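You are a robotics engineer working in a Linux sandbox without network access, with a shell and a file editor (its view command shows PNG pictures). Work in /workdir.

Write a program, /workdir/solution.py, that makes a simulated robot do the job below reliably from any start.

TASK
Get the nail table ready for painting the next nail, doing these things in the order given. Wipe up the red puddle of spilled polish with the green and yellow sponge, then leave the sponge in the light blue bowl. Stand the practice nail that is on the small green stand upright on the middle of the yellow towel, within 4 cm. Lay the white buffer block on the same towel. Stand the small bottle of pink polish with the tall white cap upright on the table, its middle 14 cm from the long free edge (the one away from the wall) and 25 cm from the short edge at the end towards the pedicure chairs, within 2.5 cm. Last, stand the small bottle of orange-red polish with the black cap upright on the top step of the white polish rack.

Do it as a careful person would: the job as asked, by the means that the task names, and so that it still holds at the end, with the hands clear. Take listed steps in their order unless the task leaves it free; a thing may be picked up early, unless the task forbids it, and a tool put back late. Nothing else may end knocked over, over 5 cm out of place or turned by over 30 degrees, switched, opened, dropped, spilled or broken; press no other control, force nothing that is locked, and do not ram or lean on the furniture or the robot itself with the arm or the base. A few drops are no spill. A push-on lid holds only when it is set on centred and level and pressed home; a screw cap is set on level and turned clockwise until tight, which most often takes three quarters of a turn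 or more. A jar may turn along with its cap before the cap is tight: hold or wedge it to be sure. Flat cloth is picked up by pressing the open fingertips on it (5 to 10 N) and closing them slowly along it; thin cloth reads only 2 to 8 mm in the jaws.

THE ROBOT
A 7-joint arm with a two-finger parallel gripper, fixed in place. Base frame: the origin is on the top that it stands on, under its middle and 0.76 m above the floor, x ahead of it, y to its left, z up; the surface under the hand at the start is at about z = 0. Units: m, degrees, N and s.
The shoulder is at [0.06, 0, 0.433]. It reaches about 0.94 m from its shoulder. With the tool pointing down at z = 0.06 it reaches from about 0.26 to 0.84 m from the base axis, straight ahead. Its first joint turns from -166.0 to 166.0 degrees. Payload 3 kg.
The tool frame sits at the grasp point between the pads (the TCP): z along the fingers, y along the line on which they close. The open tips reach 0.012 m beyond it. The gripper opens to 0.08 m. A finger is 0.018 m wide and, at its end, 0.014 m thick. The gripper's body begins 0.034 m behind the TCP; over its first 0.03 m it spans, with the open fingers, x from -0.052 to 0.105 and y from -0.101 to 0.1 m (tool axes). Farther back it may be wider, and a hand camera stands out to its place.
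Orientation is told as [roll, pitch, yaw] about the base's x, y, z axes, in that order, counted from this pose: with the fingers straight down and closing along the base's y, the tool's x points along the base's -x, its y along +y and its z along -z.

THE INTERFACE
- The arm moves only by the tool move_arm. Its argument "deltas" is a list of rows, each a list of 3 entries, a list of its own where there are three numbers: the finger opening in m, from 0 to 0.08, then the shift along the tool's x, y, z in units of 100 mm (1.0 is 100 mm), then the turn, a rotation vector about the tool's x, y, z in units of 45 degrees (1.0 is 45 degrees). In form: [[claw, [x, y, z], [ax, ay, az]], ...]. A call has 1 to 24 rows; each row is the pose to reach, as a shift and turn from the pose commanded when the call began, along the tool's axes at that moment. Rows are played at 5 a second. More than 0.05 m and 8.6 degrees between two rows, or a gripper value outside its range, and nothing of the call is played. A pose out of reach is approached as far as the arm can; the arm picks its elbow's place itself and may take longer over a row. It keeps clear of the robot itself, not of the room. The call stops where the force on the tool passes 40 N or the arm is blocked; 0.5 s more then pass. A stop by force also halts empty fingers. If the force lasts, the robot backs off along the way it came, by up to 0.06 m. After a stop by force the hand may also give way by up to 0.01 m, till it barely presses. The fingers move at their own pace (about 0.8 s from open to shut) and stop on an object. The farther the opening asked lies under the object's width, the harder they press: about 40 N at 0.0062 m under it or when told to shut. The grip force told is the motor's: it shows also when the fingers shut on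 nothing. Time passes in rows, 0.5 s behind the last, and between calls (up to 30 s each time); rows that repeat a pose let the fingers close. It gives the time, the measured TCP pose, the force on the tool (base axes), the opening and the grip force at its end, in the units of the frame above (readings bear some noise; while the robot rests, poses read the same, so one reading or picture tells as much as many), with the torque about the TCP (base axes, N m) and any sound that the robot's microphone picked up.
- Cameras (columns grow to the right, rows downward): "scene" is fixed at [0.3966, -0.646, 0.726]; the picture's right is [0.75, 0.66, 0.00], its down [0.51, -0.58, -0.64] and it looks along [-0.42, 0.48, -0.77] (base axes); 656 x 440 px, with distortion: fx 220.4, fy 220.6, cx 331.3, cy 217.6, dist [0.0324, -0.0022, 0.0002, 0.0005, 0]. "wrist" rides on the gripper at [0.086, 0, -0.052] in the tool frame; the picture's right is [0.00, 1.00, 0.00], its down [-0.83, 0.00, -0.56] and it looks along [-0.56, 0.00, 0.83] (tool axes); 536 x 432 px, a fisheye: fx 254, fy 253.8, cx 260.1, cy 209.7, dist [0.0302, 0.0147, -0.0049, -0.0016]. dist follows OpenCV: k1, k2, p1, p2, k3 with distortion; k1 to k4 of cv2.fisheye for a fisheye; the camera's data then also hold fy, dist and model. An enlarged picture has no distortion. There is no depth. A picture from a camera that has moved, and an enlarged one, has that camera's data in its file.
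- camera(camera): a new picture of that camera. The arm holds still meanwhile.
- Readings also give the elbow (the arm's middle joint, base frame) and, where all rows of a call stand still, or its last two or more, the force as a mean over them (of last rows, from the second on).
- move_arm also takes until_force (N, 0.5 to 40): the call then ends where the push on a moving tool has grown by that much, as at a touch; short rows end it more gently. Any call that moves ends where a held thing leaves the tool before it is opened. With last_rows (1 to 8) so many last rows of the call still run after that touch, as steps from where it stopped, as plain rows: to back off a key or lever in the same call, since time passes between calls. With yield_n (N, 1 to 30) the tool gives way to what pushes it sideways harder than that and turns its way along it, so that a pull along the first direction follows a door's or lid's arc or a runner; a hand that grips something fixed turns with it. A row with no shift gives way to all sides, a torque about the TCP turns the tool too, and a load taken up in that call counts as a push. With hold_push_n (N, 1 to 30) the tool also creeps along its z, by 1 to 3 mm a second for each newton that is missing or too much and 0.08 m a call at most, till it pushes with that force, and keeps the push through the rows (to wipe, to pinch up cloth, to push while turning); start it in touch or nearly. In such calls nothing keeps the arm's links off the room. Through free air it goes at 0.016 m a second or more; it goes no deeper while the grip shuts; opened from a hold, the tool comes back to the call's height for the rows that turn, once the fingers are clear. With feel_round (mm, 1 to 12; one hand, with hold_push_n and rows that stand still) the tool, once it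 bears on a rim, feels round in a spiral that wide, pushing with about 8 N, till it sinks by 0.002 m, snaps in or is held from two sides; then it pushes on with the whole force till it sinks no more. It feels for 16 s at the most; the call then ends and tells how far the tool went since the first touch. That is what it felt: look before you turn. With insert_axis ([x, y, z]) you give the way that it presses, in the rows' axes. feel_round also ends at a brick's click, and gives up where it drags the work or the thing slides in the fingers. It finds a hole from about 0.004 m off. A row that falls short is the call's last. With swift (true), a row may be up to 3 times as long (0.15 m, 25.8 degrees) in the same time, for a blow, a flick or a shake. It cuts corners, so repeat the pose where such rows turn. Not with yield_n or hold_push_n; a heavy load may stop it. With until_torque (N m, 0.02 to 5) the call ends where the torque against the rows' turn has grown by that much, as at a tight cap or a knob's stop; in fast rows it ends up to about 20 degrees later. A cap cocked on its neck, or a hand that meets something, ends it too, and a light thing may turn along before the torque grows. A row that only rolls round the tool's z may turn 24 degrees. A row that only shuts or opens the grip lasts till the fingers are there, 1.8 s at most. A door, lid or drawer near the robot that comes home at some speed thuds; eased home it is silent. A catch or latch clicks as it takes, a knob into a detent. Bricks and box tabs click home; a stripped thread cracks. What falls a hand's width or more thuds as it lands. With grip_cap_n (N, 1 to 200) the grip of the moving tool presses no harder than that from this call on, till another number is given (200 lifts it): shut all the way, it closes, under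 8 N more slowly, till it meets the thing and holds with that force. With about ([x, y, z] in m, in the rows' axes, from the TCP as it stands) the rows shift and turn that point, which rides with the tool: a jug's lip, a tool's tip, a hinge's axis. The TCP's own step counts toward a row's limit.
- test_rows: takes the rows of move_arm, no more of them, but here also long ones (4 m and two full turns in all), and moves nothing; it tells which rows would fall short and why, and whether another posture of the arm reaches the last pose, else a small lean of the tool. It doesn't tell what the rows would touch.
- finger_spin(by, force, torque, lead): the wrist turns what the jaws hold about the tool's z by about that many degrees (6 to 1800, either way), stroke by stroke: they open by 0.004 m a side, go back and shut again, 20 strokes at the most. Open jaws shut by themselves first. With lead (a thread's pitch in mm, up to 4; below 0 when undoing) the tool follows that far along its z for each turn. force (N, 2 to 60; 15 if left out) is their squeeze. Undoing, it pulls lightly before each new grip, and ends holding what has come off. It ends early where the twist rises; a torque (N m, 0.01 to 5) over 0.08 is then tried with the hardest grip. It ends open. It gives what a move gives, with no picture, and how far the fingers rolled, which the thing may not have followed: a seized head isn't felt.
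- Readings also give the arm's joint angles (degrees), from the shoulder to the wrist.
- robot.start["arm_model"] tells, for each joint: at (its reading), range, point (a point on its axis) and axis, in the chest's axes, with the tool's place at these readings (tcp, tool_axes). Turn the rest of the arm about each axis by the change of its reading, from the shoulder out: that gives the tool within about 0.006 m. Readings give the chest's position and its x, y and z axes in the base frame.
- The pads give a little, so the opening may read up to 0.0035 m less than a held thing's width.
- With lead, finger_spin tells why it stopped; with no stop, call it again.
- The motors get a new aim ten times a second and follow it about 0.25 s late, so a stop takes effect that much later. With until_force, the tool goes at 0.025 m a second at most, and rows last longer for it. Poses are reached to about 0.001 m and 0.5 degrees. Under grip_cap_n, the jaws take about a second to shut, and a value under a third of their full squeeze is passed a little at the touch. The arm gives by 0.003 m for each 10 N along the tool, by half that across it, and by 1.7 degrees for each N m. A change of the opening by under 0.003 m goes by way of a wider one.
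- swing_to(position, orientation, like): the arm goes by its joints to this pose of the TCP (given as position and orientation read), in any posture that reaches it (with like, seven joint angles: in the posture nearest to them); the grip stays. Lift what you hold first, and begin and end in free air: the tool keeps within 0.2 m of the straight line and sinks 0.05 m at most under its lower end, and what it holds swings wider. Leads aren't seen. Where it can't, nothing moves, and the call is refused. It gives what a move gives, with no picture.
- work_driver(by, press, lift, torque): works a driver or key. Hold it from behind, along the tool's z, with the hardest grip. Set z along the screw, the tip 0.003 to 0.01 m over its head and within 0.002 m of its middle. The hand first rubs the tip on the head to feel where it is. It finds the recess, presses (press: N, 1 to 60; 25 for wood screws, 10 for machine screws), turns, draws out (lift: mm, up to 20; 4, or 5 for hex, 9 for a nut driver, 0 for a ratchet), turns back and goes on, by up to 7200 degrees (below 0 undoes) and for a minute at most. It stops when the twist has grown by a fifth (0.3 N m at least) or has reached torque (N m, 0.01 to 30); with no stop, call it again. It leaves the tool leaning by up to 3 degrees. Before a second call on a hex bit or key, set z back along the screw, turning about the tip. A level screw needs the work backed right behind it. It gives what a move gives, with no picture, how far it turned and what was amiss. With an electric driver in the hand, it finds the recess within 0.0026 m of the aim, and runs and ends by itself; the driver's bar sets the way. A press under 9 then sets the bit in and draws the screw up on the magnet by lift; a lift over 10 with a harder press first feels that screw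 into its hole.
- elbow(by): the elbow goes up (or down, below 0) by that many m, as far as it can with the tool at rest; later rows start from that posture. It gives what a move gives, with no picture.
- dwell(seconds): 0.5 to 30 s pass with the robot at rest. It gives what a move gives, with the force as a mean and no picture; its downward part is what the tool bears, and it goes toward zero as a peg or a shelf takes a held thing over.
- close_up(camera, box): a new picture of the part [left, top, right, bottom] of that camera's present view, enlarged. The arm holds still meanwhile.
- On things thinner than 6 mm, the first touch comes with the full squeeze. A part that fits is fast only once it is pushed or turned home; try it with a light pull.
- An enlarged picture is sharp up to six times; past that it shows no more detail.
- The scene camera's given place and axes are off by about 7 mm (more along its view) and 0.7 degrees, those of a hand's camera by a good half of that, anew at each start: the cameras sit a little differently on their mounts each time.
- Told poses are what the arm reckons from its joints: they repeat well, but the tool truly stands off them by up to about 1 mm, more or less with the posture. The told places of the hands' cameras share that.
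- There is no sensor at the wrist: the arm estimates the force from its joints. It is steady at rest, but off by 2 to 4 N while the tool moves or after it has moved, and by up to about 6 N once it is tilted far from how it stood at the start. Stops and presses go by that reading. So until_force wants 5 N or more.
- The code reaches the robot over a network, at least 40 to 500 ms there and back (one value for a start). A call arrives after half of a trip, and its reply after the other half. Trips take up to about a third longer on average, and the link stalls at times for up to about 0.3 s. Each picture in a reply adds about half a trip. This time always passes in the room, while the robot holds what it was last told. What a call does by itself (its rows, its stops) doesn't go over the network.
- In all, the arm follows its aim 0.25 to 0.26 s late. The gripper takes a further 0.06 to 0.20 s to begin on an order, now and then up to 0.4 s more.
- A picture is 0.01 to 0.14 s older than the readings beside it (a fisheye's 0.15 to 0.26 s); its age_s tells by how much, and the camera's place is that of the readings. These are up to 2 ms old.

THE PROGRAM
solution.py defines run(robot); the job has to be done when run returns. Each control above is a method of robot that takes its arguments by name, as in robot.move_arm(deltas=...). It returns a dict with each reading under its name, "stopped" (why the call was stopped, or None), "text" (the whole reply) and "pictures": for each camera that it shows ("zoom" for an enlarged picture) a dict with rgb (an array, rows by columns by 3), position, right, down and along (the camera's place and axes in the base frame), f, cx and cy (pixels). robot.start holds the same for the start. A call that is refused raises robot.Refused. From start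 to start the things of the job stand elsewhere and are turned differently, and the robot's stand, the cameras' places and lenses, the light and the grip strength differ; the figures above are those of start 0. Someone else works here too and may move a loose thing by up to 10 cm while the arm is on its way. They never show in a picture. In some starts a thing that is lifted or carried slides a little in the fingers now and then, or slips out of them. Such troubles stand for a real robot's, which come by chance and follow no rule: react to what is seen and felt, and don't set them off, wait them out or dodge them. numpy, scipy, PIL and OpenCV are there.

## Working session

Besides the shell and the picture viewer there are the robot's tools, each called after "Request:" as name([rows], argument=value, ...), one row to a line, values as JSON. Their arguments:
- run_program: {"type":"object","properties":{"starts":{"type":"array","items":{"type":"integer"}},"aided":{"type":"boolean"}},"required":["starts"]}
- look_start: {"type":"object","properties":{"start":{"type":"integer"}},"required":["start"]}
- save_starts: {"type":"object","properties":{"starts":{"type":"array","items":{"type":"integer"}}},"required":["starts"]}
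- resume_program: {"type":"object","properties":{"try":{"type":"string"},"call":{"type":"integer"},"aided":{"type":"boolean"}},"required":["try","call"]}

Start 0 reads:
time_s: 0.0
position: [0.1917, 0.4387, 0.3135]
orientation: [0.0, 0.0, -0.1]
ft_force: [0.0, 0.0, 0.0]
wrist_torque: [0.0, 0.0, 0.0]
finger_gap: 0.08
gripper_force: 0.0
joint angles: [69.9, -4.9, 3.4, 143.7, 0.5, 41.3, 73.0]
elbow: [0.074, 0.053, 0.7548]
chest position: [0.0001, -0.0001, 0.4329]
chest axes: [[1.0, 0.0, 0.0], [0.0, 1.0, 0.0], [0.0, 0.0, 1.0]]
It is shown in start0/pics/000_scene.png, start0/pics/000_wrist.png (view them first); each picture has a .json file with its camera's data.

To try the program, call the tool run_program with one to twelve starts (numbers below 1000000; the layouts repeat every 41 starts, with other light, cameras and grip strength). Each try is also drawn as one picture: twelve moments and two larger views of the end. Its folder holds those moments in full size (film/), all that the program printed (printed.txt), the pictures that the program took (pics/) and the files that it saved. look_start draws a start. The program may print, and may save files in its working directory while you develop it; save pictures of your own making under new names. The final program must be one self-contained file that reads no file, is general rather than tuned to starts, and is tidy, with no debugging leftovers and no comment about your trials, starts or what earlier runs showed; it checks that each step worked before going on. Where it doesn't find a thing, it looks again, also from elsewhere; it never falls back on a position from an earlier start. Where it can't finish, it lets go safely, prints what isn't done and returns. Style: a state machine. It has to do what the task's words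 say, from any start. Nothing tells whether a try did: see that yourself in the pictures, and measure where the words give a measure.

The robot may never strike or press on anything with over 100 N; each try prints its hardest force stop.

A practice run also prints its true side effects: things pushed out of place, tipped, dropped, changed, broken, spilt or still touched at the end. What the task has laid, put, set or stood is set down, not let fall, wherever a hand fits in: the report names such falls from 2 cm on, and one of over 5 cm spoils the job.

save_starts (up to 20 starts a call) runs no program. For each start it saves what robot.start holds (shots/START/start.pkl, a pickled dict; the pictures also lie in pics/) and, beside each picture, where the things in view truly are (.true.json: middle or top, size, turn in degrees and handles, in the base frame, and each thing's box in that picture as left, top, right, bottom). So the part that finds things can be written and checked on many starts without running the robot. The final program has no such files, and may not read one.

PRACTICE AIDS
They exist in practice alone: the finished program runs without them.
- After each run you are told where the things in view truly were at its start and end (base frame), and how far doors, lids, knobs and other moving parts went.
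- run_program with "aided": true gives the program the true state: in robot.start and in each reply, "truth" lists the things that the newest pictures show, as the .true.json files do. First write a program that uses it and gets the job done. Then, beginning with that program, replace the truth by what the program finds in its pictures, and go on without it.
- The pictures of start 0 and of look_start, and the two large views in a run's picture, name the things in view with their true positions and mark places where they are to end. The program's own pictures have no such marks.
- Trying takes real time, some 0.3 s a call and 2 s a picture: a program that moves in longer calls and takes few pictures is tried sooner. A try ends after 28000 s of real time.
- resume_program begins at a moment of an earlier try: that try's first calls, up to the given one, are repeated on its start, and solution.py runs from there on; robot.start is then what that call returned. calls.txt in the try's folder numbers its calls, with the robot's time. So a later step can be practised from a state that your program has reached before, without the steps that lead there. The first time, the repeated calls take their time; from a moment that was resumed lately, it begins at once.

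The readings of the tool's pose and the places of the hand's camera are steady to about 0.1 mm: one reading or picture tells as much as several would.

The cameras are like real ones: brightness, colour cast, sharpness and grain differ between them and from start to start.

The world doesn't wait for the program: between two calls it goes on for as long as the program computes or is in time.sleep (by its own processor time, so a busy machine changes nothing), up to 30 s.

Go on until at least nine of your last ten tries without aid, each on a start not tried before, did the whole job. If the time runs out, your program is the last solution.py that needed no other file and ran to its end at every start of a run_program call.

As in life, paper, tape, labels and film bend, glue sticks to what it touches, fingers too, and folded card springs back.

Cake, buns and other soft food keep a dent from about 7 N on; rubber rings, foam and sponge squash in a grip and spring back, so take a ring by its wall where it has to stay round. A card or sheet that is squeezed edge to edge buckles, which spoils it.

```bash
cd /workdir; ls -laR . | head -50; cat start0/pics/*.json; nproc; free -g; python3 -V; pip list 2>/dev/null
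```

```text
.:
total 16
drwxr-xr-x  4 agent agent 4096 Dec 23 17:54 .
drwxr-xr-x 22 root  root  4096 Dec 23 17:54 ..
drwxr-xr-x  2 agent agent 4096 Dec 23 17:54 pics
drwxr-xr-x  3 agent agent 4096 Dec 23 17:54 start0

./pics:
total 8
drwxr-xr-x 2 agent agent 4096 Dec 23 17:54 .
drwxr-xr-x 4 agent agent 4096 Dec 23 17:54 ..

./start0:
total 12
drwxr-xr-x 3 agent agent 4096 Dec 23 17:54 .
drwxr-xr-x 4 agent agent 4096 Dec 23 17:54 ..
drwxr-xr-x 2 agent agent 4096 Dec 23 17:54 pics

./start0/pics:
total 756
drwxr-xr-x 2 agent agent   4096 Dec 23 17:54 .
drwxr-xr-x 3 agent agent   4096 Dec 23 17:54 ..
-rw-r--r-- 1 agent agent    273 Jan  1  1970 000_scene.json
-rw-r--r-- 1 agent agent 441193 Jan  1  1970 000_scene.png
-rw-r--r-- 1 agent agent    272 Jan  1  1970 000_wrist.json
-rw-r--r-- 1 agent agent 314422 Jan  1  1970 000_wrist.png
{"position": [0.3966, -0.646, 0.726], "right": [0.7523, 0.6588, 0.0], "down": [0.505, -0.5767, -0.6422], "along": [-0.4231, 0.4831, -0.7666], "f": 220.4, "cx": 331.3, "cy": 217.6, "fy": 220.6, "dist": [0.0324, -0.0022, 0.0002, 0.0005, 0], "model": "radial", "age_s": 0.029}{"position": [0.106, 0.4387, 0.3654], "right": [-0.0001, 1.0, -0.0006], "down": [0.8281, 0.0004, 0.5606], "along": [0.5606, -0.0004, -0.8281], "f": 254.0, "cx": 260.1, "cy": 209.7, "fy": 253.8, "dist": [0.0302, 0.0147, -0.0049, -0.0016], "model": "fisheye", "age_s": 0.16}2
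               total        used        free      shared  buff/cache   available
Mem:               3           0           3           0           0           3
Swap:              0           0           0
Python 3.13.15
```

View /workdir/start0/pics/000_scene.png

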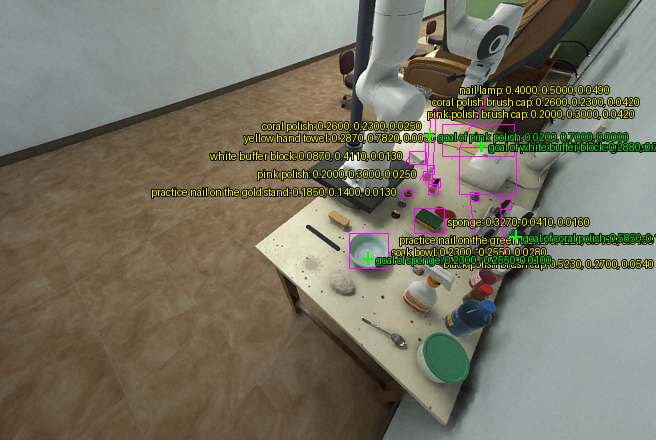

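View /workdir/start0/pics/000_wrist.png

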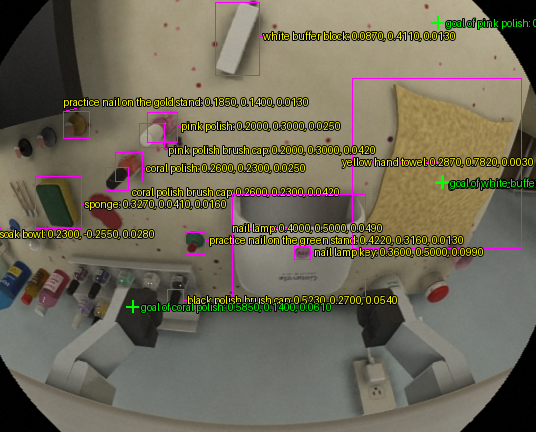

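Request:
save_starts(starts=[0,1,2,3,4,5,6,7,8,9,10,11,12,13,14,15,16,17,18,19])

```text
shots/0: start.pkl, pics/000_scene.true.json, pics/000_wrist.true.json
shots/1: start.pkl, pics/000_scene.true.json, pics/000_wrist.true.json
shots/2: start.pkl, pics/000_scene.true.json, pics/000_wrist.true.json
shots/3: start.pkl, pics/000_scene.true.json, pics/000_wrist.true.json
shots/4: start.pkl, pics/000_scene.true.json, pics/000_wrist.true.json
shots/5: start.pkl, pics/000_scene.true.json, pics/000_wrist.true.json
shots/6: start.pkl, pics/000_scene.true.json, pics/000_wrist.true.json
shots/7: start.pkl, pics/000_scene.true.json, pics/000_wrist.true.json
shots/8: start.pkl, pics/000_scene.true.json, pics/000_wrist.true.json
shots/9: start.pkl, pics/000_scene.true.json, pics/000_wrist.true.json
shots/10: start.pkl, pics/000_scene.true.json, pics/000_wrist.true.json
shots/11: start.pkl, pics/000_scene.true.json, pics/000_wrist.true.json
shots/12: start.pkl, pics/000_scene.true.json, pics/000_wrist.true.json
shots/13: start.pkl, pics/000_scene.true.json, pics/000_wrist.true.json
shots/14: start.pkl, pics/000_scene.true.json, pics/000_wrist.true.json
shots/15: start.pkl, pics/000_scene.true.json, pics/000_wrist.true.json
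shots/16: start.pkl, pics/000_scene.true.json, pics/000_wrist.true.json
shots/17: start.pkl, pics/000_scene.true.json, pics/000_wrist.true.json
shots/18: start.pkl, pics/000_scene.true.json, pics/000_wrist.true.json
shots/19: start.pkl, pics/000_scene.true.json, pics/000_wrist.true.json
```

Request:
look_start(start=1)

```text
time_s: 0.0
position: [0.3684, 0.3379, 0.3002]
orientation: [0.0, 0.0, 0.0]
ft_force: [0.0, 0.0, 0.0]
wrist_torque: [0.0, 0.0, 0.0]
finger_gap: 0.08
gripper_force: 0.1
joint angles: [45.1, -3.5, 2.5, 144.4, 0.2, 39.1, 47.5]
elbow: [0.1019, 0.0471, 0.7529]
chest position: [0.0001, 0.0001, 0.433]
chest axes: [[1.0, 0.0, 0.0], [0.0, 1.0, 0.0], [0.0, 0.0, 1.0]]
pictures: runs/002_start1/pics/000_scene.png, runs/002_start1/pics/000_wrist.png
```

Request:
save_starts(starts=[20,21,22,23,24,25,26,27,28,29,30,31,32,33,34,35,36,37,38,39])

```text
shots/20: start.pkl, pics/000_scene.true.json, pics/000_wrist.true.json
shots/21: start.pkl, pics/000_scene.true.json, pics/000_wrist.true.json
shots/22: start.pkl, pics/000_scene.true.json, pics/000_wrist.true.json
shots/23: start.pkl, pics/000_scene.true.json, pics/000_wrist.true.json
shots/24: start.pkl, pics/000_scene.true.json, pics/000_wrist.true.json
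shots/25: start.pkl, pics/000_scene.true.json, pics/000_wrist.true.json
shots/26: start.pkl, pics/000_scene.true.json, pics/000_wrist.true.json
shots/27: start.pkl, pics/000_scene.true.json, pics/000_wrist.true.json
shots/28: start.pkl, pics/000_scene.true.json, pics/000_wrist.true.json
shots/29: start.pkl, pics/000_scene.true.json, pics/000_wrist.true.json
shots/30: start.pkl, pics/000_scene.true.json, pics/000_wrist.true.json
shots/31: start.pkl, pics/000_scene.true.json, pics/000_wrist.true.json
shots/32: start.pkl, pics/000_scene.true.json, pics/000_wrist.true.json
shots/33: start.pkl, pics/000_scene.true.json, pics/000_wrist.true.json
shots/34: start.pkl, pics/000_scene.true.json, pics/000_wrist.true.json
shots/35: start.pkl, pics/000_scene.true.json, pics/000_wrist.true.json
shots/36: start.pkl, pics/000_scene.true.json, pics/000_wrist.true.json
shots/37: start.pkl, pics/000_scene.true.json, pics/000_wrist.true.json
shots/38: start.pkl, pics/000_scene.true.json, pics/000_wrist.true.json
shots/39: start.pkl, pics/000_scene.true.json, pics/000_wrist.true.json
```

```bash
cd /workdir; ls shots/0 shots/0/pics; cat shots/0/pics/000_scene.true.json; echo; cat shots/0/pics/000_wrist.true.json; python3 -c "
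import pickle
d=pickle.load(open('shots/0/start.pkl','rb'))
for k,v in d.items():
    if k!='pictures': print(k,':',v)
for c,p in d['pictures'].items():
    print(c,{k:(v if k!='rgb' else v.shape) for k,v in p.items()})
"; python3 -c "
import cv2,scipy,numpy,PIL;print(cv2.__version__,scipy.__version__,numpy.__version__,PIL.__version__)"; python3 -c "import torch"; python3 -c "import sklearn"; python3 -c "import matplotlib"; which gcc g++ cc
```

```text
shots/0:
pics
start.pkl

shots/0/pics:
000_scene.json
000_scene.png
000_scene.true.json
000_wrist.json
000_wrist.png
000_wrist.true.json
{"time_s": 0.0, "things": [{"name": "sponge", "centre": [0.327, 0.041, 0.016], "corners": [[0.283, 0.073, 0.003], [0.281, 0.013, 0.003], [0.37, 0.009, 0.017], [0.373, 0.069, 0.003]], "top_z": 0.032, "box": [414, 208, 444, 233]}, {"name": "soak bowl", "centre": [0.23, -0.255, 0.028], "size": [0.14, 0.136, 0.056], "yaw": 100.0, "tilt": 0, "foot_top_z": [0.0, 0.056], "box": [349, 233, 388, 268]}, {"name": "practice nail on the green stand", "centre": [0.422, 0.316, 0.013], "size": [0.038, 0.038, 0.026], "yaw": 147.0, "tilt": 0, "foot_top_z": [0.0, 0.026], "box": [470, 192, 479, 201]}, {"name": "yellow hand towel", "centre": [0.287, 0.782, 0.003], "corners": [[0.148, 0.92, 0.003], [0.133, 0.632, 0.003], [0.415, 0.627, 0.003], [0.431, 0.914, 0.003]], "top_z": 0.006, "own_corners": [[0.133, 0.632, 0.003], [0.415, 0.627, 0.003], [0.431, 0.914, 0.003], [0.148, 0.92, 0.003]], "lies_open": 1.0, "box": [442, 124, 514, 156]}, {"name": "white buffer block", "centre": [0.087, 0.411, 0.013], "size": [0.09, 0.025, 0.025], "yaw": -21.0, "tilt": 0, "foot_top_z": [0.0, 0.025], "box": [409, 151, 425, 164]}, {"name": "pink polish", "centre": [0.2, 0.3, 0.025], "size": [0.034, 0.034, 0.049], "yaw": -90.0, "tilt":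 0, "foot_top_z": [0.0, 0.049], "box": [423, 171, 432, 180]}, {"name": "nail table", "top": [0.255, 0.225, 0.0], "size": [0.72, 1.4], "yaw": 0.0}, {"name": "coral polish", "centre": [0.26, 0.23, 0.025], "size": [0.034, 0.034, 0.049], "yaw": -70.0, "tilt": 0, "foot_top_z": [0.0, 0.049], "box": [428, 184, 438, 194]}, {"name": "top step of the polish rack", "top": [0.585, 0.14, 0.061], "size": [0.056, 0.31], "yaw": 0.0}, {"name": "nail lamp key", "centre": [0.36, 0.5, 0.099], "handles": [[0.36, 0.5, 0.101]], "moves": "slides", "axis": [0.0, 0.0, -1.0], "now": -0.0, "shut_open": [0.0, 0.002]}, {"name": "pink polish brush cap", "centre": [0.2, 0.3, 0.042], "size": [0.022, 0.022, 0.068], "yaw": -90.0, "tilt": 0, "foot_top_z": [0.009, 0.076], "box": [427, 165, 434, 174]}, {"name": "coral polish brush cap", "centre": [0.26, 0.23, 0.042], "size": [0.022, 0.022, 0.068], "yaw": -70.0, "tilt": 0, "foot_top_z": [0.009, 0.076], "box": [432, 178, 440, 187]}, {"name": "nail lamp", "centre": [0.4, 0.5, 0.049], "size": [0.16, 0.21, 0.097], "yaw": 0.0, "tilt": 0, "foot_top_z": [0.0, 0.097], "box": [459, 147, 516, 194]}, {"name": "practice nail on the gold stand", "centre": [0.185, 0.14, 0.013], "size": [0.038, 0.038, 0.026], "yaw": 0.0, "tilt": 0, "foot_top_z": [0.0, 0.026], "box": [403, 189, 412, 197]}, {"name": "black polish brush cap", "centre": [0.523, 0.27, 0.054], "size": [0.022, 0.022, 0.068], "yaw": -88.0, "tilt": 0, "foot_top_z": [0.021, 0.088], "box": [500, 199, 511, 209]}]}
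{"time_s": 0.0, "things": [{"name": "sponge", "centre": [0.327, 0.041, 0.016], "corners": [[0.283, 0.073, 0.003], [0.281, 0.013, 0.003], [0.37, 0.009, 0.017], [0.373, 0.069, 0.003]], "top_z": 0.032, "box": [35, 176, 81, 228]}, {"name": "soak bowl", "centre": [0.23, -0.255, 0.028], "size": [0.14, 0.136, 0.056], "yaw": 100.0, "tilt": 0, "foot_top_z": [0.0, 0.056], "box": [-42, 142, -15, 204]}, {"name": "practice nail on the green stand", "centre": [0.422, 0.316, 0.013], "size": [0.038, 0.038, 0.026], "yaw": 147.0, "tilt": 0, "foot_top_z": [0.0, 0.026], "box": [185, 232, 205, 254]}, {"name": "yellow hand towel", "centre": [0.287, 0.782, 0.003], "corners": [[0.148, 0.92, 0.003], [0.133, 0.632, 0.003], [0.415, 0.627, 0.003], [0.431, 0.914, 0.003]], "top_z": 0.006, "own_corners": [[0.133, 0.632, 0.003], [0.415, 0.627, 0.003], [0.431, 0.914, 0.003], [0.148, 0.92, 0.003]], "lies_open": 1.0, "box": [352, 78, 521, 248]}, {"name": "white buffer block", "centre": [0.087, 0.411, 0.013], "size": [0.09, 0.025, 0.025], "yaw": -21.0, "tilt": 0, "foot_top_z": [0.0, 0.025], "box": [215, 2, 259, 75]}, {"name": "pink polish", "centre": [0.2, 0.3, 0.025], "size": [0.034, 0.034, 0.049], "yaw": -90.0, "tilt": 0, "foot_top_z": [0.0, 0.049], "box": [147, 112, 177, 142]}, {"name": "nail table", "top": [0.255, 0.225, 0.0], "size": [0.72, 1.4], "yaw": 0.0}, {"name": "coral polish", "centre": [0.26, 0.23, 0.025], "size": [0.034, 0.034, 0.049], "yaw": -70.0, "tilt": 0, "foot_top_z": [0.0, 0.049], "box": [115, 152, 142, 181]}, {"name": "top step of the polish rack", "top": [0.585, 0.14, 0.061], "size": [0.056, 0.31], "yaw": 0.0}, {"name": "nail lamp key", "centre": [0.36, 0.5, 0.099], "handles": [[0.36, 0.5, 0.101]], "moves": "slides", "axis": [0.0, 0.0, -1.0], "now": -0.0, "shut_open": [0.0, 0.002], "box":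 [294, 246, 310, 259]}, {"name": "pink polish brush cap", "centre": [0.2, 0.3, 0.042], "size": [0.022, 0.022, 0.068], "yaw": -90.0, "tilt": 0, "foot_top_z": [0.009, 0.076], "box": [139, 123, 164, 147]}, {"name": "coral polish brush cap", "centre": [0.26, 0.23, 0.042], "size": [0.022, 0.022, 0.068], "yaw": -70.0, "tilt": 0, "foot_top_z": [0.009, 0.076], "box": [105, 167, 128, 190]}, {"name": "nail lamp", "centre": [0.4, 0.5, 0.049], "size": [0.16, 0.21, 0.097], "yaw": 0.0, "tilt": 0, "foot_top_z": [0.0, 0.097], "box": [232, 194, 365, 297]}, {"name": "practice nail on the gold stand", "centre": [0.185, 0.14, 0.013], "size": [0.038, 0.038, 0.026], "yaw": 0.0, "tilt": 0, "foot_top_z": [0.0, 0.026], "box": [63, 111, 89, 138]}, {"name": "black polish brush cap", "centre": [0.523, 0.27, 0.054], "size": [0.022, 0.022, 0.068], "yaw": -88.0, "tilt": 0, "foot_top_z": [0.021, 0.088], "box": [167, 289, 183, 310]}]}stopped : None
text : time_s: 0.0
position: [0.1917, 0.4387, 0.3135]
orientation: [0.0, 0.0, -0.1]
ft_force: [0.0, 0.0, 0.0]
wrist_torque: [0.0, 0.0, 0.0]
finger_gap: 0.08
gripper_force: 0.0
joint angles: [69.9, -4.9, 3.4, 143.7, 0.5, 41.3, 73.0]
elbow: [0.074, 0.053, 0.7548]
chest position: [0.0001, -0.0001, 0.4329]
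chest axes: [[1.0, 0.0, 0.0], [0.0, 1.0, 0.0], [0.0, 0.0, 1.0]]
time_s : 0.0
position : [0.1917, 0.4387, 0.3135]
orientation : [0.0, 0.0, -0.1]
ft_force : [0.0, 0.0, 0.0]
wrist_torque : [0.0, 0.0, 0.0]
finger_gap : 0.08
gripper_force : 0.0
joint angles : [69.9, -4.9, 3.4, 143.7, 0.5, 41.3, 73.0]
elbow : [0.074, 0.053, 0.7548]
chest position : [0.0001, -0.0001, 0.4329]
chest axes : [[1.0, 0.0, 0.0], [0.0, 1.0, 0.0], [0.0, 0.0, 1.0]]
arm_model : {'at': [69.89, -4.94, 3.4, 143.7, 0.49, 41.29, 72.96], 'range': [[-164.0, 164.0], [-99.0, 99.0], [-164.0, 164.0], [6.0, 174.0], [-164.0, 164.0], [-33.0, 179.0], [-209.0, 119.0]], 'point': [[0.06, 0.0, 0.0], [0.06, 0.0, 0.0], [0.0506, -0.0256, 0.3149], [0.0743, 0.0532, 0.322], [0.1661, 0.3546, 0.0876], [0.1661, 0.3546, 0.0876], [0.1919, 0.4386, -0.0195]], 'axis': [[0.0, 0.0, 1.0], [-0.939, 0.3439, 0.0], [-0.0296, -0.0809, 0.9963], [-0.9577, 0.2878, -0.0051], [0.1934, 0.6301, -0.752], [-0.9558, 0.294, 0.0006], [-0.0008, -0.0008, -1.0]], 'slides': [False, False, False, False, False, False, False], 'tcp': [0.1918, 0.4386, -0.1195], 'tool_axes': [[-1.0, 0.0011, 0.0008], [0.0011, 1.0, -0.0008], [-0.0008, -0.0008, -1.0]]}
scene {'position': array([ 0.3966, -0.646 ,  0.726 ]), 'right': array([0.7523, 0.6588, 0.    ]), 'down': array([ 0.505 , -0.5767, -0.6422]), 'along': array([-0.4231,  0.4831, -0.7666]), 'f': 220.4, 'cx': 331.3, 'cy': 217.6, 'fy': 220.6, 'dist': array([ 0.0324, -0.0022,  0.0002,  0.0005,  0.    ]), 'model': 'radial', 'age_s': 0.029, 'rgb': (440, 656, 3)}
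wrist {'position': array([0.106 , 0.4387, 0.3654]), 'right': array([-1.e-04,  1.e+00, -6.e-04]), 'down': array([8.281e-01, 4.000e-04, 5.606e-01]), 'along': array([ 5.606e-01, -4.000e-04, -8.281e-01]), 'f': 254.0, 'cx': 260.1, 'cy': 209.7, 'fy': 253.8, 'dist': array([ 0.0302,  0.0147, -0.0049, -0.0016]), 'model': 'fisheye', 'age_s': 0.16, 'rgb': (432, 536, 3)}
4.12.0 1.16.1 2.3.5 12.3.0Traceback (most recent call last):
  File "<string>", line 1, in <module>
    import torch
ModuleNotFoundError: No module named 'torch'
Traceback (most recent call last):
  File "<string>", line 1, in <module>
    import sklearn
ModuleNotFoundError: No module named 'sklearn'
Traceback (most recent call last):
  File "<string>", line 1, in <module>
    import matplotlib
ModuleNotFoundError: No module named 'matplotlib'
which: no gcc in (/usr/local/sbin:/usr/local/bin:/usr/sbin:/usr/bin:/sbin:/bin)
which: no g++ in (/usr/local/sbin:/usr/local/bin:/usr/sbin:/usr/bin:/sbin:/bin)
which: no cc in (/usr/local/sbin:/usr/local/bin:/usr/sbin:/usr/bin:/sbin:/bin)
```

View /workdir/runs/002_start1/pics/000_scene.png

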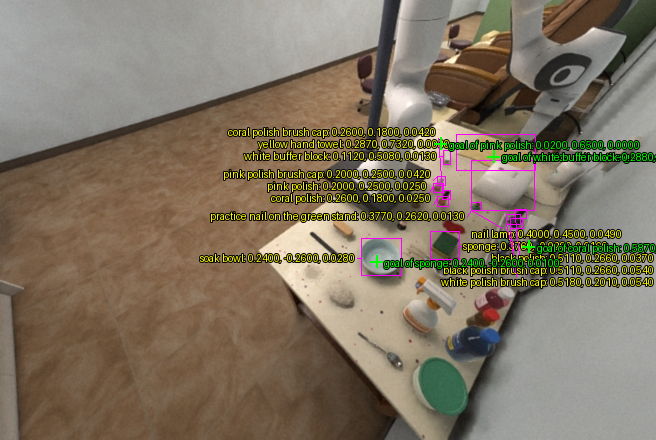

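View /workdir/runs/002_start1/pics/000_wrist.png

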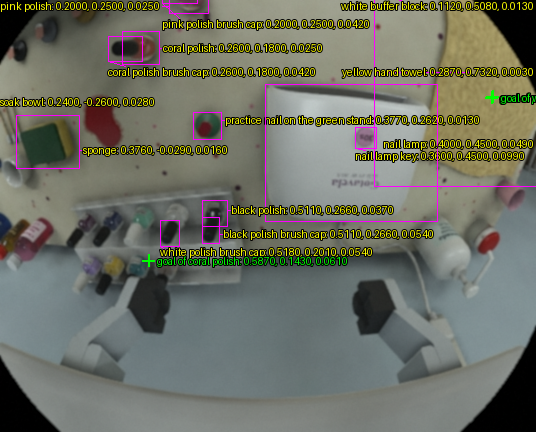

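```bash
cd /workdir; mkdir -p dev; cat > dev/tab.py <<'E'
import json,pickle,numpy as np,collections
T=collections.defaultdict(dict)
for s in range(40):
    for c in ('scene','wrist'):
        for t in json.load(open(f'shots/{s}/pics/000_{c}.true.json'))['things']:
            T[t['name']][s]=t
print({k:len(v) for k,v in T.items()})
for s in range(40):
    d=pickle.load(open(f'shots/{s}/start.pkl','rb'))
    g=lambda n,k='centre': (T[n][s][k][:2] if s in T[n] else None)
    y=lambda n: (T[n][s].get('yaw') if s in T[n] else None)
    print(s,'P',d['position'],'tab',T['nail table'][s]['top'],T['nail table'][s]['size'],y('nail table'),'rack',g('top step of the polish rack','top'),y('top step of the polish rack'),'lamp',g('nail lamp'),y('nail lamp'),'cam',d['pictures']['scene']['position'], d['pictures']['scene']['f'], d['pictures']['wrist']['f'],d['pictures']['wrist']['rgb'].shape)
for s in range(40):
    g=lambda n,k='centre': (T[n][s][k][:2] if s in T[n] else None)
    y=lambda n: (T[n][s].get('yaw') if s in T[n] else None)
    print(s,'sp',g('sponge'),'bowl',g('soak bowl'),'nail',g('practice nail on the green stand'),'tow',g('yellow hand towel'),'buf',g('white buffer block'),y('white buffer block'),'pink',g('pink polish'),'coral',g('coral polish'),'gold',g('practice nail on the gold stand'))
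E
python3 dev/tab.py
python3 -c "
import cv2,numpy as np
for k in range(2):
    ims=[cv2.imread(f'shots/{s}/pics/000_wrist.png') for s in range(k*12,k*12+12)]
    ims=[cv2.resize(i,(536,432)) for i in ims]
    cv2.imwrite(f'dev/m{k}.png',np.vstack([np.hstack(ims[i*4:i*4+4]) for i in range(3)]))
"
```

```text
{'sponge': 40, 'soak bowl': 40, 'practice nail on the green stand': 40, 'yellow hand towel': 40, 'white buffer block': 40, 'pink polish': 40, 'nail table': 40, 'coral polish': 40, 'top step of the polish rack': 40, 'nail lamp key': 23, 'pink polish brush cap': 16, 'coral polish brush cap': 15, 'nail lamp': 19, 'practice nail on the gold stand': 6, 'black polish brush cap': 16, 'white polish brush cap': 11, 'black polish': 10, 'taupe polish brush cap': 19, 'taupe polish': 7, 'nail lamp plug': 6, 'massage lotion pump': 6, 'nail lamp cord': 6, 'massage lotion bottle': 5, 'lilac polish brush cap': 13, 'yellow polish brush cap': 16, 'teal polish brush cap': 17, 'lilac polish': 4, 'plum polish brush cap': 5, 'yellow polish': 10, 'navy polish brush cap': 11, 'mint polish brush cap': 10, 'teal polish': 6, 'lotion cup': 2, 'practice nail on the grey stand': 1}
0 P [0.1917, 0.4387, 0.3135] tab [0.255, 0.225, 0.0] [0.72, 1.4] 0.0 rack [0.585, 0.14] 0.0 lamp [0.4, 0.5] 0.0 cam [ 0.3966 -0.646   0.726 ] 220.4 254.0 (432, 536, 3)
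1 P [0.3684, 0.3379, 0.3002] tab [0.255, 0.175, 0.0] [0.72, 1.4] 0.0 rack [0.587, 0.143] 6.0 lamp [0.4, 0.45] 0.0 cam [ 0.3963 -0.6463  0.7259] 215.9 254.0 (432, 536, 3)
2 P [0.5055, 0.1924, 0.2727] tab [0.255, 0.025, 0.0] [0.72, 1.4] 0.0 rack [0.585, -0.071] 8.0 lamp [0.4, 0.3] 0.0 cam [ 0.3972 -0.6458  0.7076] 269.6 254.0 (432, 536, 3)
3 P [0.3877, 0.288, 0.2616] tab [0.339, -0.021, 0.0] [0.72, 1.4] -45.0 rack [0.513, -0.315] -45.0 lamp [0.636, 0.071] -45.0 cam [ 0.0494 -0.6457  0.7253] 215.9 254.0 (432, 536, 3)
4 P [0.3803, 0.3917, 0.2842] tab [0.255, 0.025, 0.0] [0.72, 1.4] 0.0 rack [0.585, -0.06] 0.0 lamp [0.4, 0.3] 0.0 cam [ 0.3961 -0.4967  0.7076] 252.2 254.0 (432, 536, 3)
5 P [0.5211, 0.1802, 0.3151] tab [0.255, 0.025, 0.0] [0.72, 1.4] 0.0 rack [0.585, -0.06] 0.0 lamp [0.4, 0.3] 0.0 cam [ 0.3965 -0.4971  0.7255] 220.0 254.0 (432, 536, 3)
6 P [0.4806, 0.0671, 0.3087] tab [0.255, 0.225, 0.0] [0.72, 1.4] 0.0 rack [0.568, 0.174] -17.0 lamp None None cam [ 0.2214 -0.6465  0.725 ] 215.9 254.0 (432, 536, 3)
7 P [0.4717, 0.1143, 0.257] tab [0.339, 0.05, 0.0] [0.72, 1.4] -45.0 rack [0.513, -0.244] -45.0 lamp [0.636, 0.142] -45.0 cam [ 0.051  -0.4967  0.7249] 231.4 254.0 (432, 536, 3)
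8 P [0.482, -0.0538, 0.3183] tab [0.339, -0.021, 0.0] [0.72, 1.4] -45.0 rack [0.513, -0.314] -45.0 lamp None None cam [ 0.05   -0.4966  0.7249] 215.9 254.0 (432, 536, 3)
9 P [0.4421, 0.0889, 0.36] tab [0.255, 0.175, 0.0] [0.72, 1.4] 0.0 rack [0.585, 0.09] 0.0 lamp None None cam [ 0.2222 -0.6466  0.7251] 215.9 254.0 (432, 536, 3)
10 P [0.4431, 0.3418, 0.3367] tab [0.255, 0.025, 0.0] [0.72, 1.4] 0.0 rack [0.585, -0.06] 0.0 lamp [0.4, 0.3] 0.0 cam [ 0.3964 -0.6455  0.7264] 299.1 254.0 (432, 536, 3)
11 P [0.1914, 0.484, 0.3516] tab [0.255, 0.225, 0.0] [0.72, 1.4] 0.0 rack [0.585, 0.14] 0.0 lamp [0.4, 0.5] 0.0 cam [0.3962 0.6481 0.7253] 215.9 254.0 (432, 536, 3)
12 P [0.0231, 0.5005, 0.311] tab [0.255, 0.225, 0.0] [0.72, 1.4] 0.0 rack [0.585, 0.113] -1.0 lamp None None cam [0.22   0.6471 0.7246] 256.9 254.0 (432, 536, 3)
13 P [0.5528, 0.0866, 0.2564] tab [0.255, 0.225, 0.0] [0.72, 1.4] 0.0 rack [0.582, 0.163] -8.0 lamp None None cam [ 0.2208 -0.6446  0.5662] 281.7 254.0 (432, 536, 3)
14 P [0.3154, 0.4077, 0.3217] tab [0.255, -0.075, 0.0] [0.72, 1.4] 0.0 rack [0.585, -0.16] 0.0 lamp [0.4, 0.2] 0.0 cam [ 0.3956 -0.6478  0.5474] 215.9 254.0 (432, 536, 3)
15 P [0.4764, 0.2936, 0.3557] tab [0.255, 0.025, 0.0] [0.72, 1.4] 0.0 rack [0.585, -0.06] 0.0 lamp [0.4, 0.3] 0.0 cam [ 0.3948 -0.6436  0.7234] 243.3 254.0 (432, 536, 3)
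16 P [0.5593, 0.0282, 0.2271] tab [0.255, 0.025, 0.0] [0.72, 1.4] 0.0 rack [0.562, 0.008] 16.0 lamp None None cam [0.3965 0.6474 0.7071] 224.3 254.0 (432, 536, 3)
17 P [0.4684, 0.1251, 0.2812] tab [0.255, 0.275, 0.0] [0.72, 1.4] 0.0 rack [0.585, 0.19] 0.0 lamp None None cam [ 0.3996 -0.495   0.7258] 253.4 254.0 (432, 536, 3)
18 P [0.5111, 0.2285, 0.2913] tab [0.255, 0.225, 0.0] [0.72, 1.4] 0.0 rack [0.585, 0.14] 0.0 lamp None None cam [ 0.2223 -0.6464  0.7252] 228.7 254.0 (432, 536, 3)
19 P [0.4847, 0.0139, 0.3417] tab [0.339, 0.05, 0.0] [0.72, 1.4] -45.0 rack [0.514, -0.268] -45.0 lamp None None cam [ 0.0499 -0.4952  0.7257] 215.9 254.0 (432, 536, 3)
20 P [0.4554, -0.1682, 0.3116] tab [0.339, 0.05, 0.0] [0.72, 1.4] -45.0 rack [0.502, -0.225] -48.0 lamp None None cam [ 0.0491 -0.496   0.7252] 215.9 254.0 (432, 536, 3)
21 P [-0.0131, 0.4178, 0.3356] tab [0.255, 0.225, 0.0] [0.72, 1.4] 0.0 rack [0.585, 0.14] 0.0 lamp None None cam [ 0.3962 -0.6463  0.726 ] 215.9 254.0 (432, 536, 3)
22 P [0.2629, 0.4908, 0.2728] tab [0.255, 0.025, 0.0] [0.72, 1.4] 0.0 rack [0.552, 0.01] 7.0 lamp [0.4, 0.3] 0.0 cam [ 0.3972 -0.4963  0.7255] 267.1 254.0 (432, 536, 3)
23 P [0.5127, 0.123, 0.288] tab [0.255, 0.225, 0.0] [0.72, 1.4] 0.0 rack [0.587, 0.193] -6.0 lamp None None cam [ 0.2215 -0.4966  0.7249] 234.6 254.0 (432, 536, 3)
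24 P [0.3904, 0.2881, 0.2858] tab [0.255, 0.125, 0.0] [0.72, 1.4] 0.0 rack [0.585, 0.04] 0.0 lamp [0.4, 0.4] 0.0 cam [ 0.3968 -0.4962  0.7258] 322.2 254.0 (432, 536, 3)
25 P [0.4431, 0.3417, 0.3289] tab [0.255, 0.025, 0.0] [0.72, 1.4] 0.0 rack [0.585, -0.06] 0.0 lamp [0.4, 0.3] 0.0 cam [ 0.3979 -0.6451  0.7261] 306.4 254.0 (432, 536, 3)
26 P [0.2146, 0.4002, 0.3173] tab [0.255, 0.225, 0.0] [0.72, 1.4] 0.0 rack [0.585, 0.14] 0.0 lamp [0.4, 0.5] 0.0 cam [ 0.3974 -0.4967  0.7253] 222.0 254.0 (432, 536, 3)
27 P [0.0995, 0.4281, 0.2546] tab [0.255, 0.225, 0.0] [0.72, 1.4] 0.0 rack [0.585, 0.14] 0.0 lamp [0.4, 0.5] 0.0 cam [ 0.3975 -0.6455  0.7259] 274.7 254.0 (432, 536, 3)
28 P [0.4694, -0.1234, 0.3003] tab [0.255, 0.025, 0.0] [0.72, 1.4] 0.0 rack [0.593, -0.03] 0.0 lamp None None cam [ 0.3962 -0.646   0.5662] 240.1 254.0 (432, 536, 3)
29 P [0.4817, 0.0567, 0.2691] tab [0.255, 0.125, 0.0] [0.72, 1.4] 0.0 rack [0.585, 0.04] 0.0 lamp None None cam [ 0.3962 -0.4965  0.566 ] 218.1 254.0 (432, 536, 3)
30 P [0.5329, 0.1048, 0.2642] tab [0.255, 0.225, 0.0] [0.72, 1.4] 0.0 rack [0.585, 0.14] 0.0 lamp None None cam [0.3984 0.6472 0.7247] 266.6 254.0 (432, 536, 3)
31 P [0.477, 0.0936, 0.3161] tab [0.255, 0.225, 0.0] [0.72, 1.4] 0.0 rack [0.585, 0.14] 0.0 lamp None None cam [ 0.3991 -0.4958  0.7253] 255.7 254.0 (432, 536, 3)
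32 P [0.3932, -0.2573, 0.3396] tab [0.339, -0.021, 0.0] [0.72, 1.4] -45.0 rack [0.513, -0.314] -45.0 lamp None None cam [ 0.0493 -0.6456  0.7254] 215.9 254.0 (432, 536, 3)
33 P [0.4677, 0.2802, 0.3225] tab [0.339, -0.021, 0.0] [0.72, 1.4] -45.0 rack [0.513, -0.314] -45.0 lamp [0.636, 0.071] -45.0 cam [ 0.051  -0.6465  0.7249] 215.9 254.0 (432, 536, 3)
34 P [0.1836, 0.4301, 0.2938] tab [0.255, 0.225, 0.0] [0.72, 1.4] 0.0 rack [0.585, 0.14] 0.0 lamp [0.4, 0.5] 0.0 cam [ 0.3984 -0.645   0.726 ] 283.9 254.0 (432, 536, 3)
35 P [0.4794, -0.0759, 0.3584] tab [0.255, -0.175, 0.0] [0.72, 1.4] 0.0 rack [0.58, -0.229] 0.0 lamp None None cam [ 0.2215 -0.4967  0.7249] 244.6 254.0 (432, 536, 3)
36 P [0.1846, 0.3465, 0.3514] tab [0.255, 0.275, 0.0] [0.72, 1.4] 0.0 rack [0.585, 0.19] 0.0 lamp [0.4, 0.55] 0.0 cam [ 0.3973 -0.6454  0.726 ] 243.6 254.0 (432, 536, 3)
37 P [0.4798, 0.0753, 0.3328] tab [0.255, 0.225, 0.0] [0.72, 1.4] 0.0 rack [0.585, 0.14] 0.0 lamp None None cam [ 0.2213 -0.4974  0.7246] 215.9 254.0 (432, 536, 3)
38 P [0.5337, 0.0698, 0.3026] tab [0.255, 0.225, 0.0] [0.72, 1.4] 0.0 rack [0.585, 0.14] 0.0 lamp None None cam [ 0.2217 -0.6455  0.7257] 295.9 254.0 (432, 536, 3)
39 P [0.4851, 0.0106, 0.3364] tab [0.255, 0.175, 0.0] [0.72, 1.4] 0.0 rack [0.585, 0.09] 0.0 lamp None None cam [ 0.2211 -0.4976  0.7245] 215.9 254.0 (432, 536, 3)
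0 sp [0.327, 0.041] bowl [0.23, -0.255] nail [0.422, 0.316] tow [0.287, 0.782] buf [0.087, 0.411] -21.0 pink [0.2, 0.3] coral [0.26, 0.23] gold [0.185, 0.14]
1 sp [0.376, -0.029] bowl [0.24, -0.26] nail [0.377, 0.262] tow [0.287, 0.732] buf [0.112, 0.508] -62.0 pink [0.2, 0.25] coral [0.26, 0.18] gold None
2 sp [0.096, -0.259] bowl [0.24, -0.41] nail [0.414, 0.095] tow [0.287, 0.582] buf [0.203, 0.31] 41.0 pink [0.2, 0.1] coral [0.26, 0.03] gold None
3 sp [0.276, -0.231] bowl [0.021, -0.35] nail [0.433, 0.023] tow [0.756, 0.35] buf [0.351, 0.203] -43.0 pink [0.354, 0.071] coral [0.346, -0.021] gold [0.23, -0.032]
4 sp [0.403, -0.159] bowl [0.081, -0.28] nail [0.281, 0.148] tow [0.287, 0.582] buf [0.374, 0.064] -171.0 pink [0.2, 0.1] coral [0.26, 0.03] gold None
5 sp [0.119, -0.229] bowl [0.285, -0.446] nail [0.379, 0.153] tow [0.287, 0.582] buf [0.207, 0.372] 154.0 pink [0.2, 0.1] coral [0.26, 0.03] gold None
6 sp [0.323, 0.018] bowl [0.24, -0.21] nail [0.324, 0.297] tow [0.287, 0.782] buf [0.172, 0.462] -75.0 pink [0.2, 0.3] coral [0.26, 0.23] gold None
7 sp [0.25, -0.141] bowl [0.01, -0.297] nail [0.497, 0.052] tow [0.756, 0.421] buf [0.514, 0.244] 154.0 pink [0.353, 0.142] coral [0.346, 0.05] gold None
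8 sp [0.245, -0.212] bowl [0.021, -0.318] nail [0.501, -0.027] tow [0.756, 0.35] buf [0.563, 0.229] -52.0 pink [0.354, 0.071] coral [0.346, -0.021] gold None
9 sp [0.391, -0.05] bowl [0.23, -0.297] nail [0.337, 0.292] tow [0.287, 0.732] buf [0.427, 0.294] -30.0 pink [0.2, 0.25] coral [0.26, 0.18] gold None
10 sp [0.114, -0.19] bowl [0.24, -0.41] nail [0.423, 0.086] tow [0.287, 0.582] buf [0.214, 0.185] 38.0 pink [0.2, 0.1] coral [0.26, 0.03] gold None
11 sp [0.295, 0.028] bowl [0.24, -0.21] nail [0.389, 0.254] tow [0.287, 0.782] buf [0.11, 0.455] -64.0 pink [0.2, 0.3] coral [0.26, 0.23] gold None
12 sp [0.376, 0.018] bowl [0.287, -0.21] nail [0.297, 0.313] tow [0.287, 0.782] buf [0.039, 0.584] 148.0 pink [0.2, 0.3] coral [0.26, 0.23] gold None
13 sp [0.377, 0.005] bowl [0.239, -0.222] nail [0.322, 0.345] tow [0.287, 0.782] buf [0.234, 0.512] -147.0 pink [0.2, 0.3] coral [0.26, 0.23] gold None
14 sp [0.095, -0.262] bowl [0.258, -0.544] nail [0.436, -0.051] tow [0.287, 0.482] buf [0.277, 0.06] 7.0 pink [0.2, 0.0] coral [0.26, -0.07] gold None
15 sp [0.09, -0.174] bowl [0.266, -0.437] nail [0.333, 0.091] tow [0.287, 0.582] buf [0.142, 0.347] -7.0 pink [0.2, 0.1] coral [0.26, 0.03] gold None
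16 sp [0.299, -0.18] bowl [0.191, -0.327] nail [0.327, 0.131] tow [0.287, 0.582] buf [-0.021, 0.24] 156.0 pink [0.2, 0.1] coral [0.26, 0.03] gold None
17 sp [0.412, 0.067] bowl [0.26, -0.192] nail [0.291, 0.38] tow [0.287, 0.832] buf [0.02, 0.506] -72.0 pink [0.2, 0.35] coral [0.26, 0.28] gold None
18 sp [0.363, 0.02] bowl [0.225, -0.239] nail [0.277, 0.295] tow [0.287, 0.782] buf [0.189, 0.475] -123.0 pink [0.2, 0.3] coral [0.26, 0.23] gold None
19 sp [0.259, -0.172] bowl [0.007, -0.286] nail [0.526, -0.046] tow [0.756, 0.421] buf [0.435, 0.096] 43.0 pink [0.353, 0.142] coral [0.346, 0.05] gold None
20 sp [0.24, -0.131] bowl [-0.001, -0.285] nail [0.46, 0.098] tow [0.756, 0.421] buf [0.577, 0.277] 50.0 pink [0.353, 0.142] coral [0.346, 0.05] gold None
21 sp [0.413, 0.012] bowl [0.243, -0.242] nail [0.297, 0.311] tow [0.287, 0.782] buf [0.057, 0.579] -50.0 pink [0.2, 0.3] coral [0.26, 0.23] gold None
22 sp [0.119, -0.228] bowl [0.269, -0.448] nail [0.378, 0.13] tow [0.287, 0.582] buf [0.106, 0.25] 144.0 pink [0.2, 0.1] coral [0.26, 0.03] gold None
23 sp [0.368, 0.006] bowl [0.257, -0.269] nail [0.295, 0.295] tow [0.287, 0.782] buf [0.141, 0.535] 49.0 pink [0.2, 0.3] coral [0.26, 0.23] gold None
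24 sp [0.122, -0.168] bowl [0.258, -0.331] nail [0.34, 0.26] tow [0.287, 0.682] buf [0.196, 0.303] 100.0 pink [0.2, 0.2] coral [0.26, 0.13] gold None
25 sp [0.106, -0.177] bowl [0.25, -0.468] nail [0.423, 0.106] tow [0.287, 0.582] buf [0.202, 0.376] -93.0 pink [0.2, 0.1] coral [0.26, 0.03] gold None
26 sp [0.386, 0.018] bowl [0.251, -0.232] nail [0.316, 0.3] tow [0.287, 0.782] buf [0.13, 0.252] 7.0 pink [0.2, 0.3] coral [0.26, 0.23] gold [0.185, 0.14]
27 sp [0.433, 0.025] bowl [0.249, -0.249] nail [0.412, 0.342] tow [0.287, 0.782] buf [0.18, 0.4] -64.0 pink [0.2, 0.3] coral [0.26, 0.23] gold [0.185, 0.14]
28 sp [0.114, -0.23] bowl [0.244, -0.444] nail [0.327, 0.095] tow [0.287, 0.582] buf [0.183, 0.339] 128.0 pink [0.2, 0.1] coral [0.26, 0.03] gold None
29 sp [0.136, -0.187] bowl [0.258, -0.326] nail [0.345, 0.191] tow [0.287, 0.682] buf [0.167, 0.286] -136.0 pink [0.2, 0.2] coral [0.26, 0.13] gold None
30 sp [0.407, 0.015] bowl [0.282, -0.25] nail [0.32, 0.255] tow [0.287, 0.782] buf [0.08, 0.306] 44.0 pink [0.2, 0.3] coral [0.26, 0.23] gold None
31 sp [0.355, 0.016] bowl [0.263, -0.256] nail [0.394, 0.256] tow [0.287, 0.782] buf [0.11, 0.388] 75.0 pink [0.2, 0.3] coral [0.26, 0.23] gold None
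32 sp [0.254, -0.225] bowl [0.035, -0.377] nail [0.516, -0.121] tow [0.756, 0.35] buf [0.227, 0.161] -52.0 pink [0.354, 0.071] coral [0.346, -0.021] gold None
33 sp [0.069, -0.191] bowl [0.0, -0.337] nail [0.408, 0.005] tow [0.756, 0.35] buf [0.274, 0.231] 86.0 pink [0.354, 0.071] coral [0.346, -0.021] gold None
34 sp [0.331, 0.009] bowl [0.288, -0.227] nail [0.425, 0.316] tow [0.287, 0.782] buf [0.184, 0.475] -167.0 pink [0.2, 0.3] coral [0.26, 0.23] gold [0.185, 0.14]
35 sp [0.096, -0.352] bowl [0.108, -0.496] nail [0.342, -0.064] tow [0.287, 0.382] buf [0.411, -0.077] -104.0 pink [0.2, -0.1] coral [0.26, -0.17] gold None
36 sp [0.287, 0.086] bowl [0.24, -0.16] nail [0.43, 0.297] tow [0.287, 0.832] buf [0.083, 0.466] 14.0 pink [0.2, 0.35] coral [0.26, 0.28] gold [0.185, 0.19]
37 sp [0.281, 0.025] bowl [0.24, -0.247] nail [0.447, 0.325] tow [0.287, 0.782] buf [0.111, 0.417] -144.0 pink [0.2, 0.3] coral [0.26, 0.23] gold None
38 sp [0.297, 0.033] bowl [0.272, -0.243] nail [0.393, 0.265] tow [0.287, 0.782] buf [0.247, 0.399] 53.0 pink [0.2, 0.3] coral [0.26, 0.23] gold None
39 sp [0.345, -0.028] bowl [0.183, -0.248] nail [0.303, 0.279] tow [0.287, 0.732] buf [0.142, 0.432] -119.0 pink [0.2, 0.25] coral [0.26, 0.18] gold None
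```

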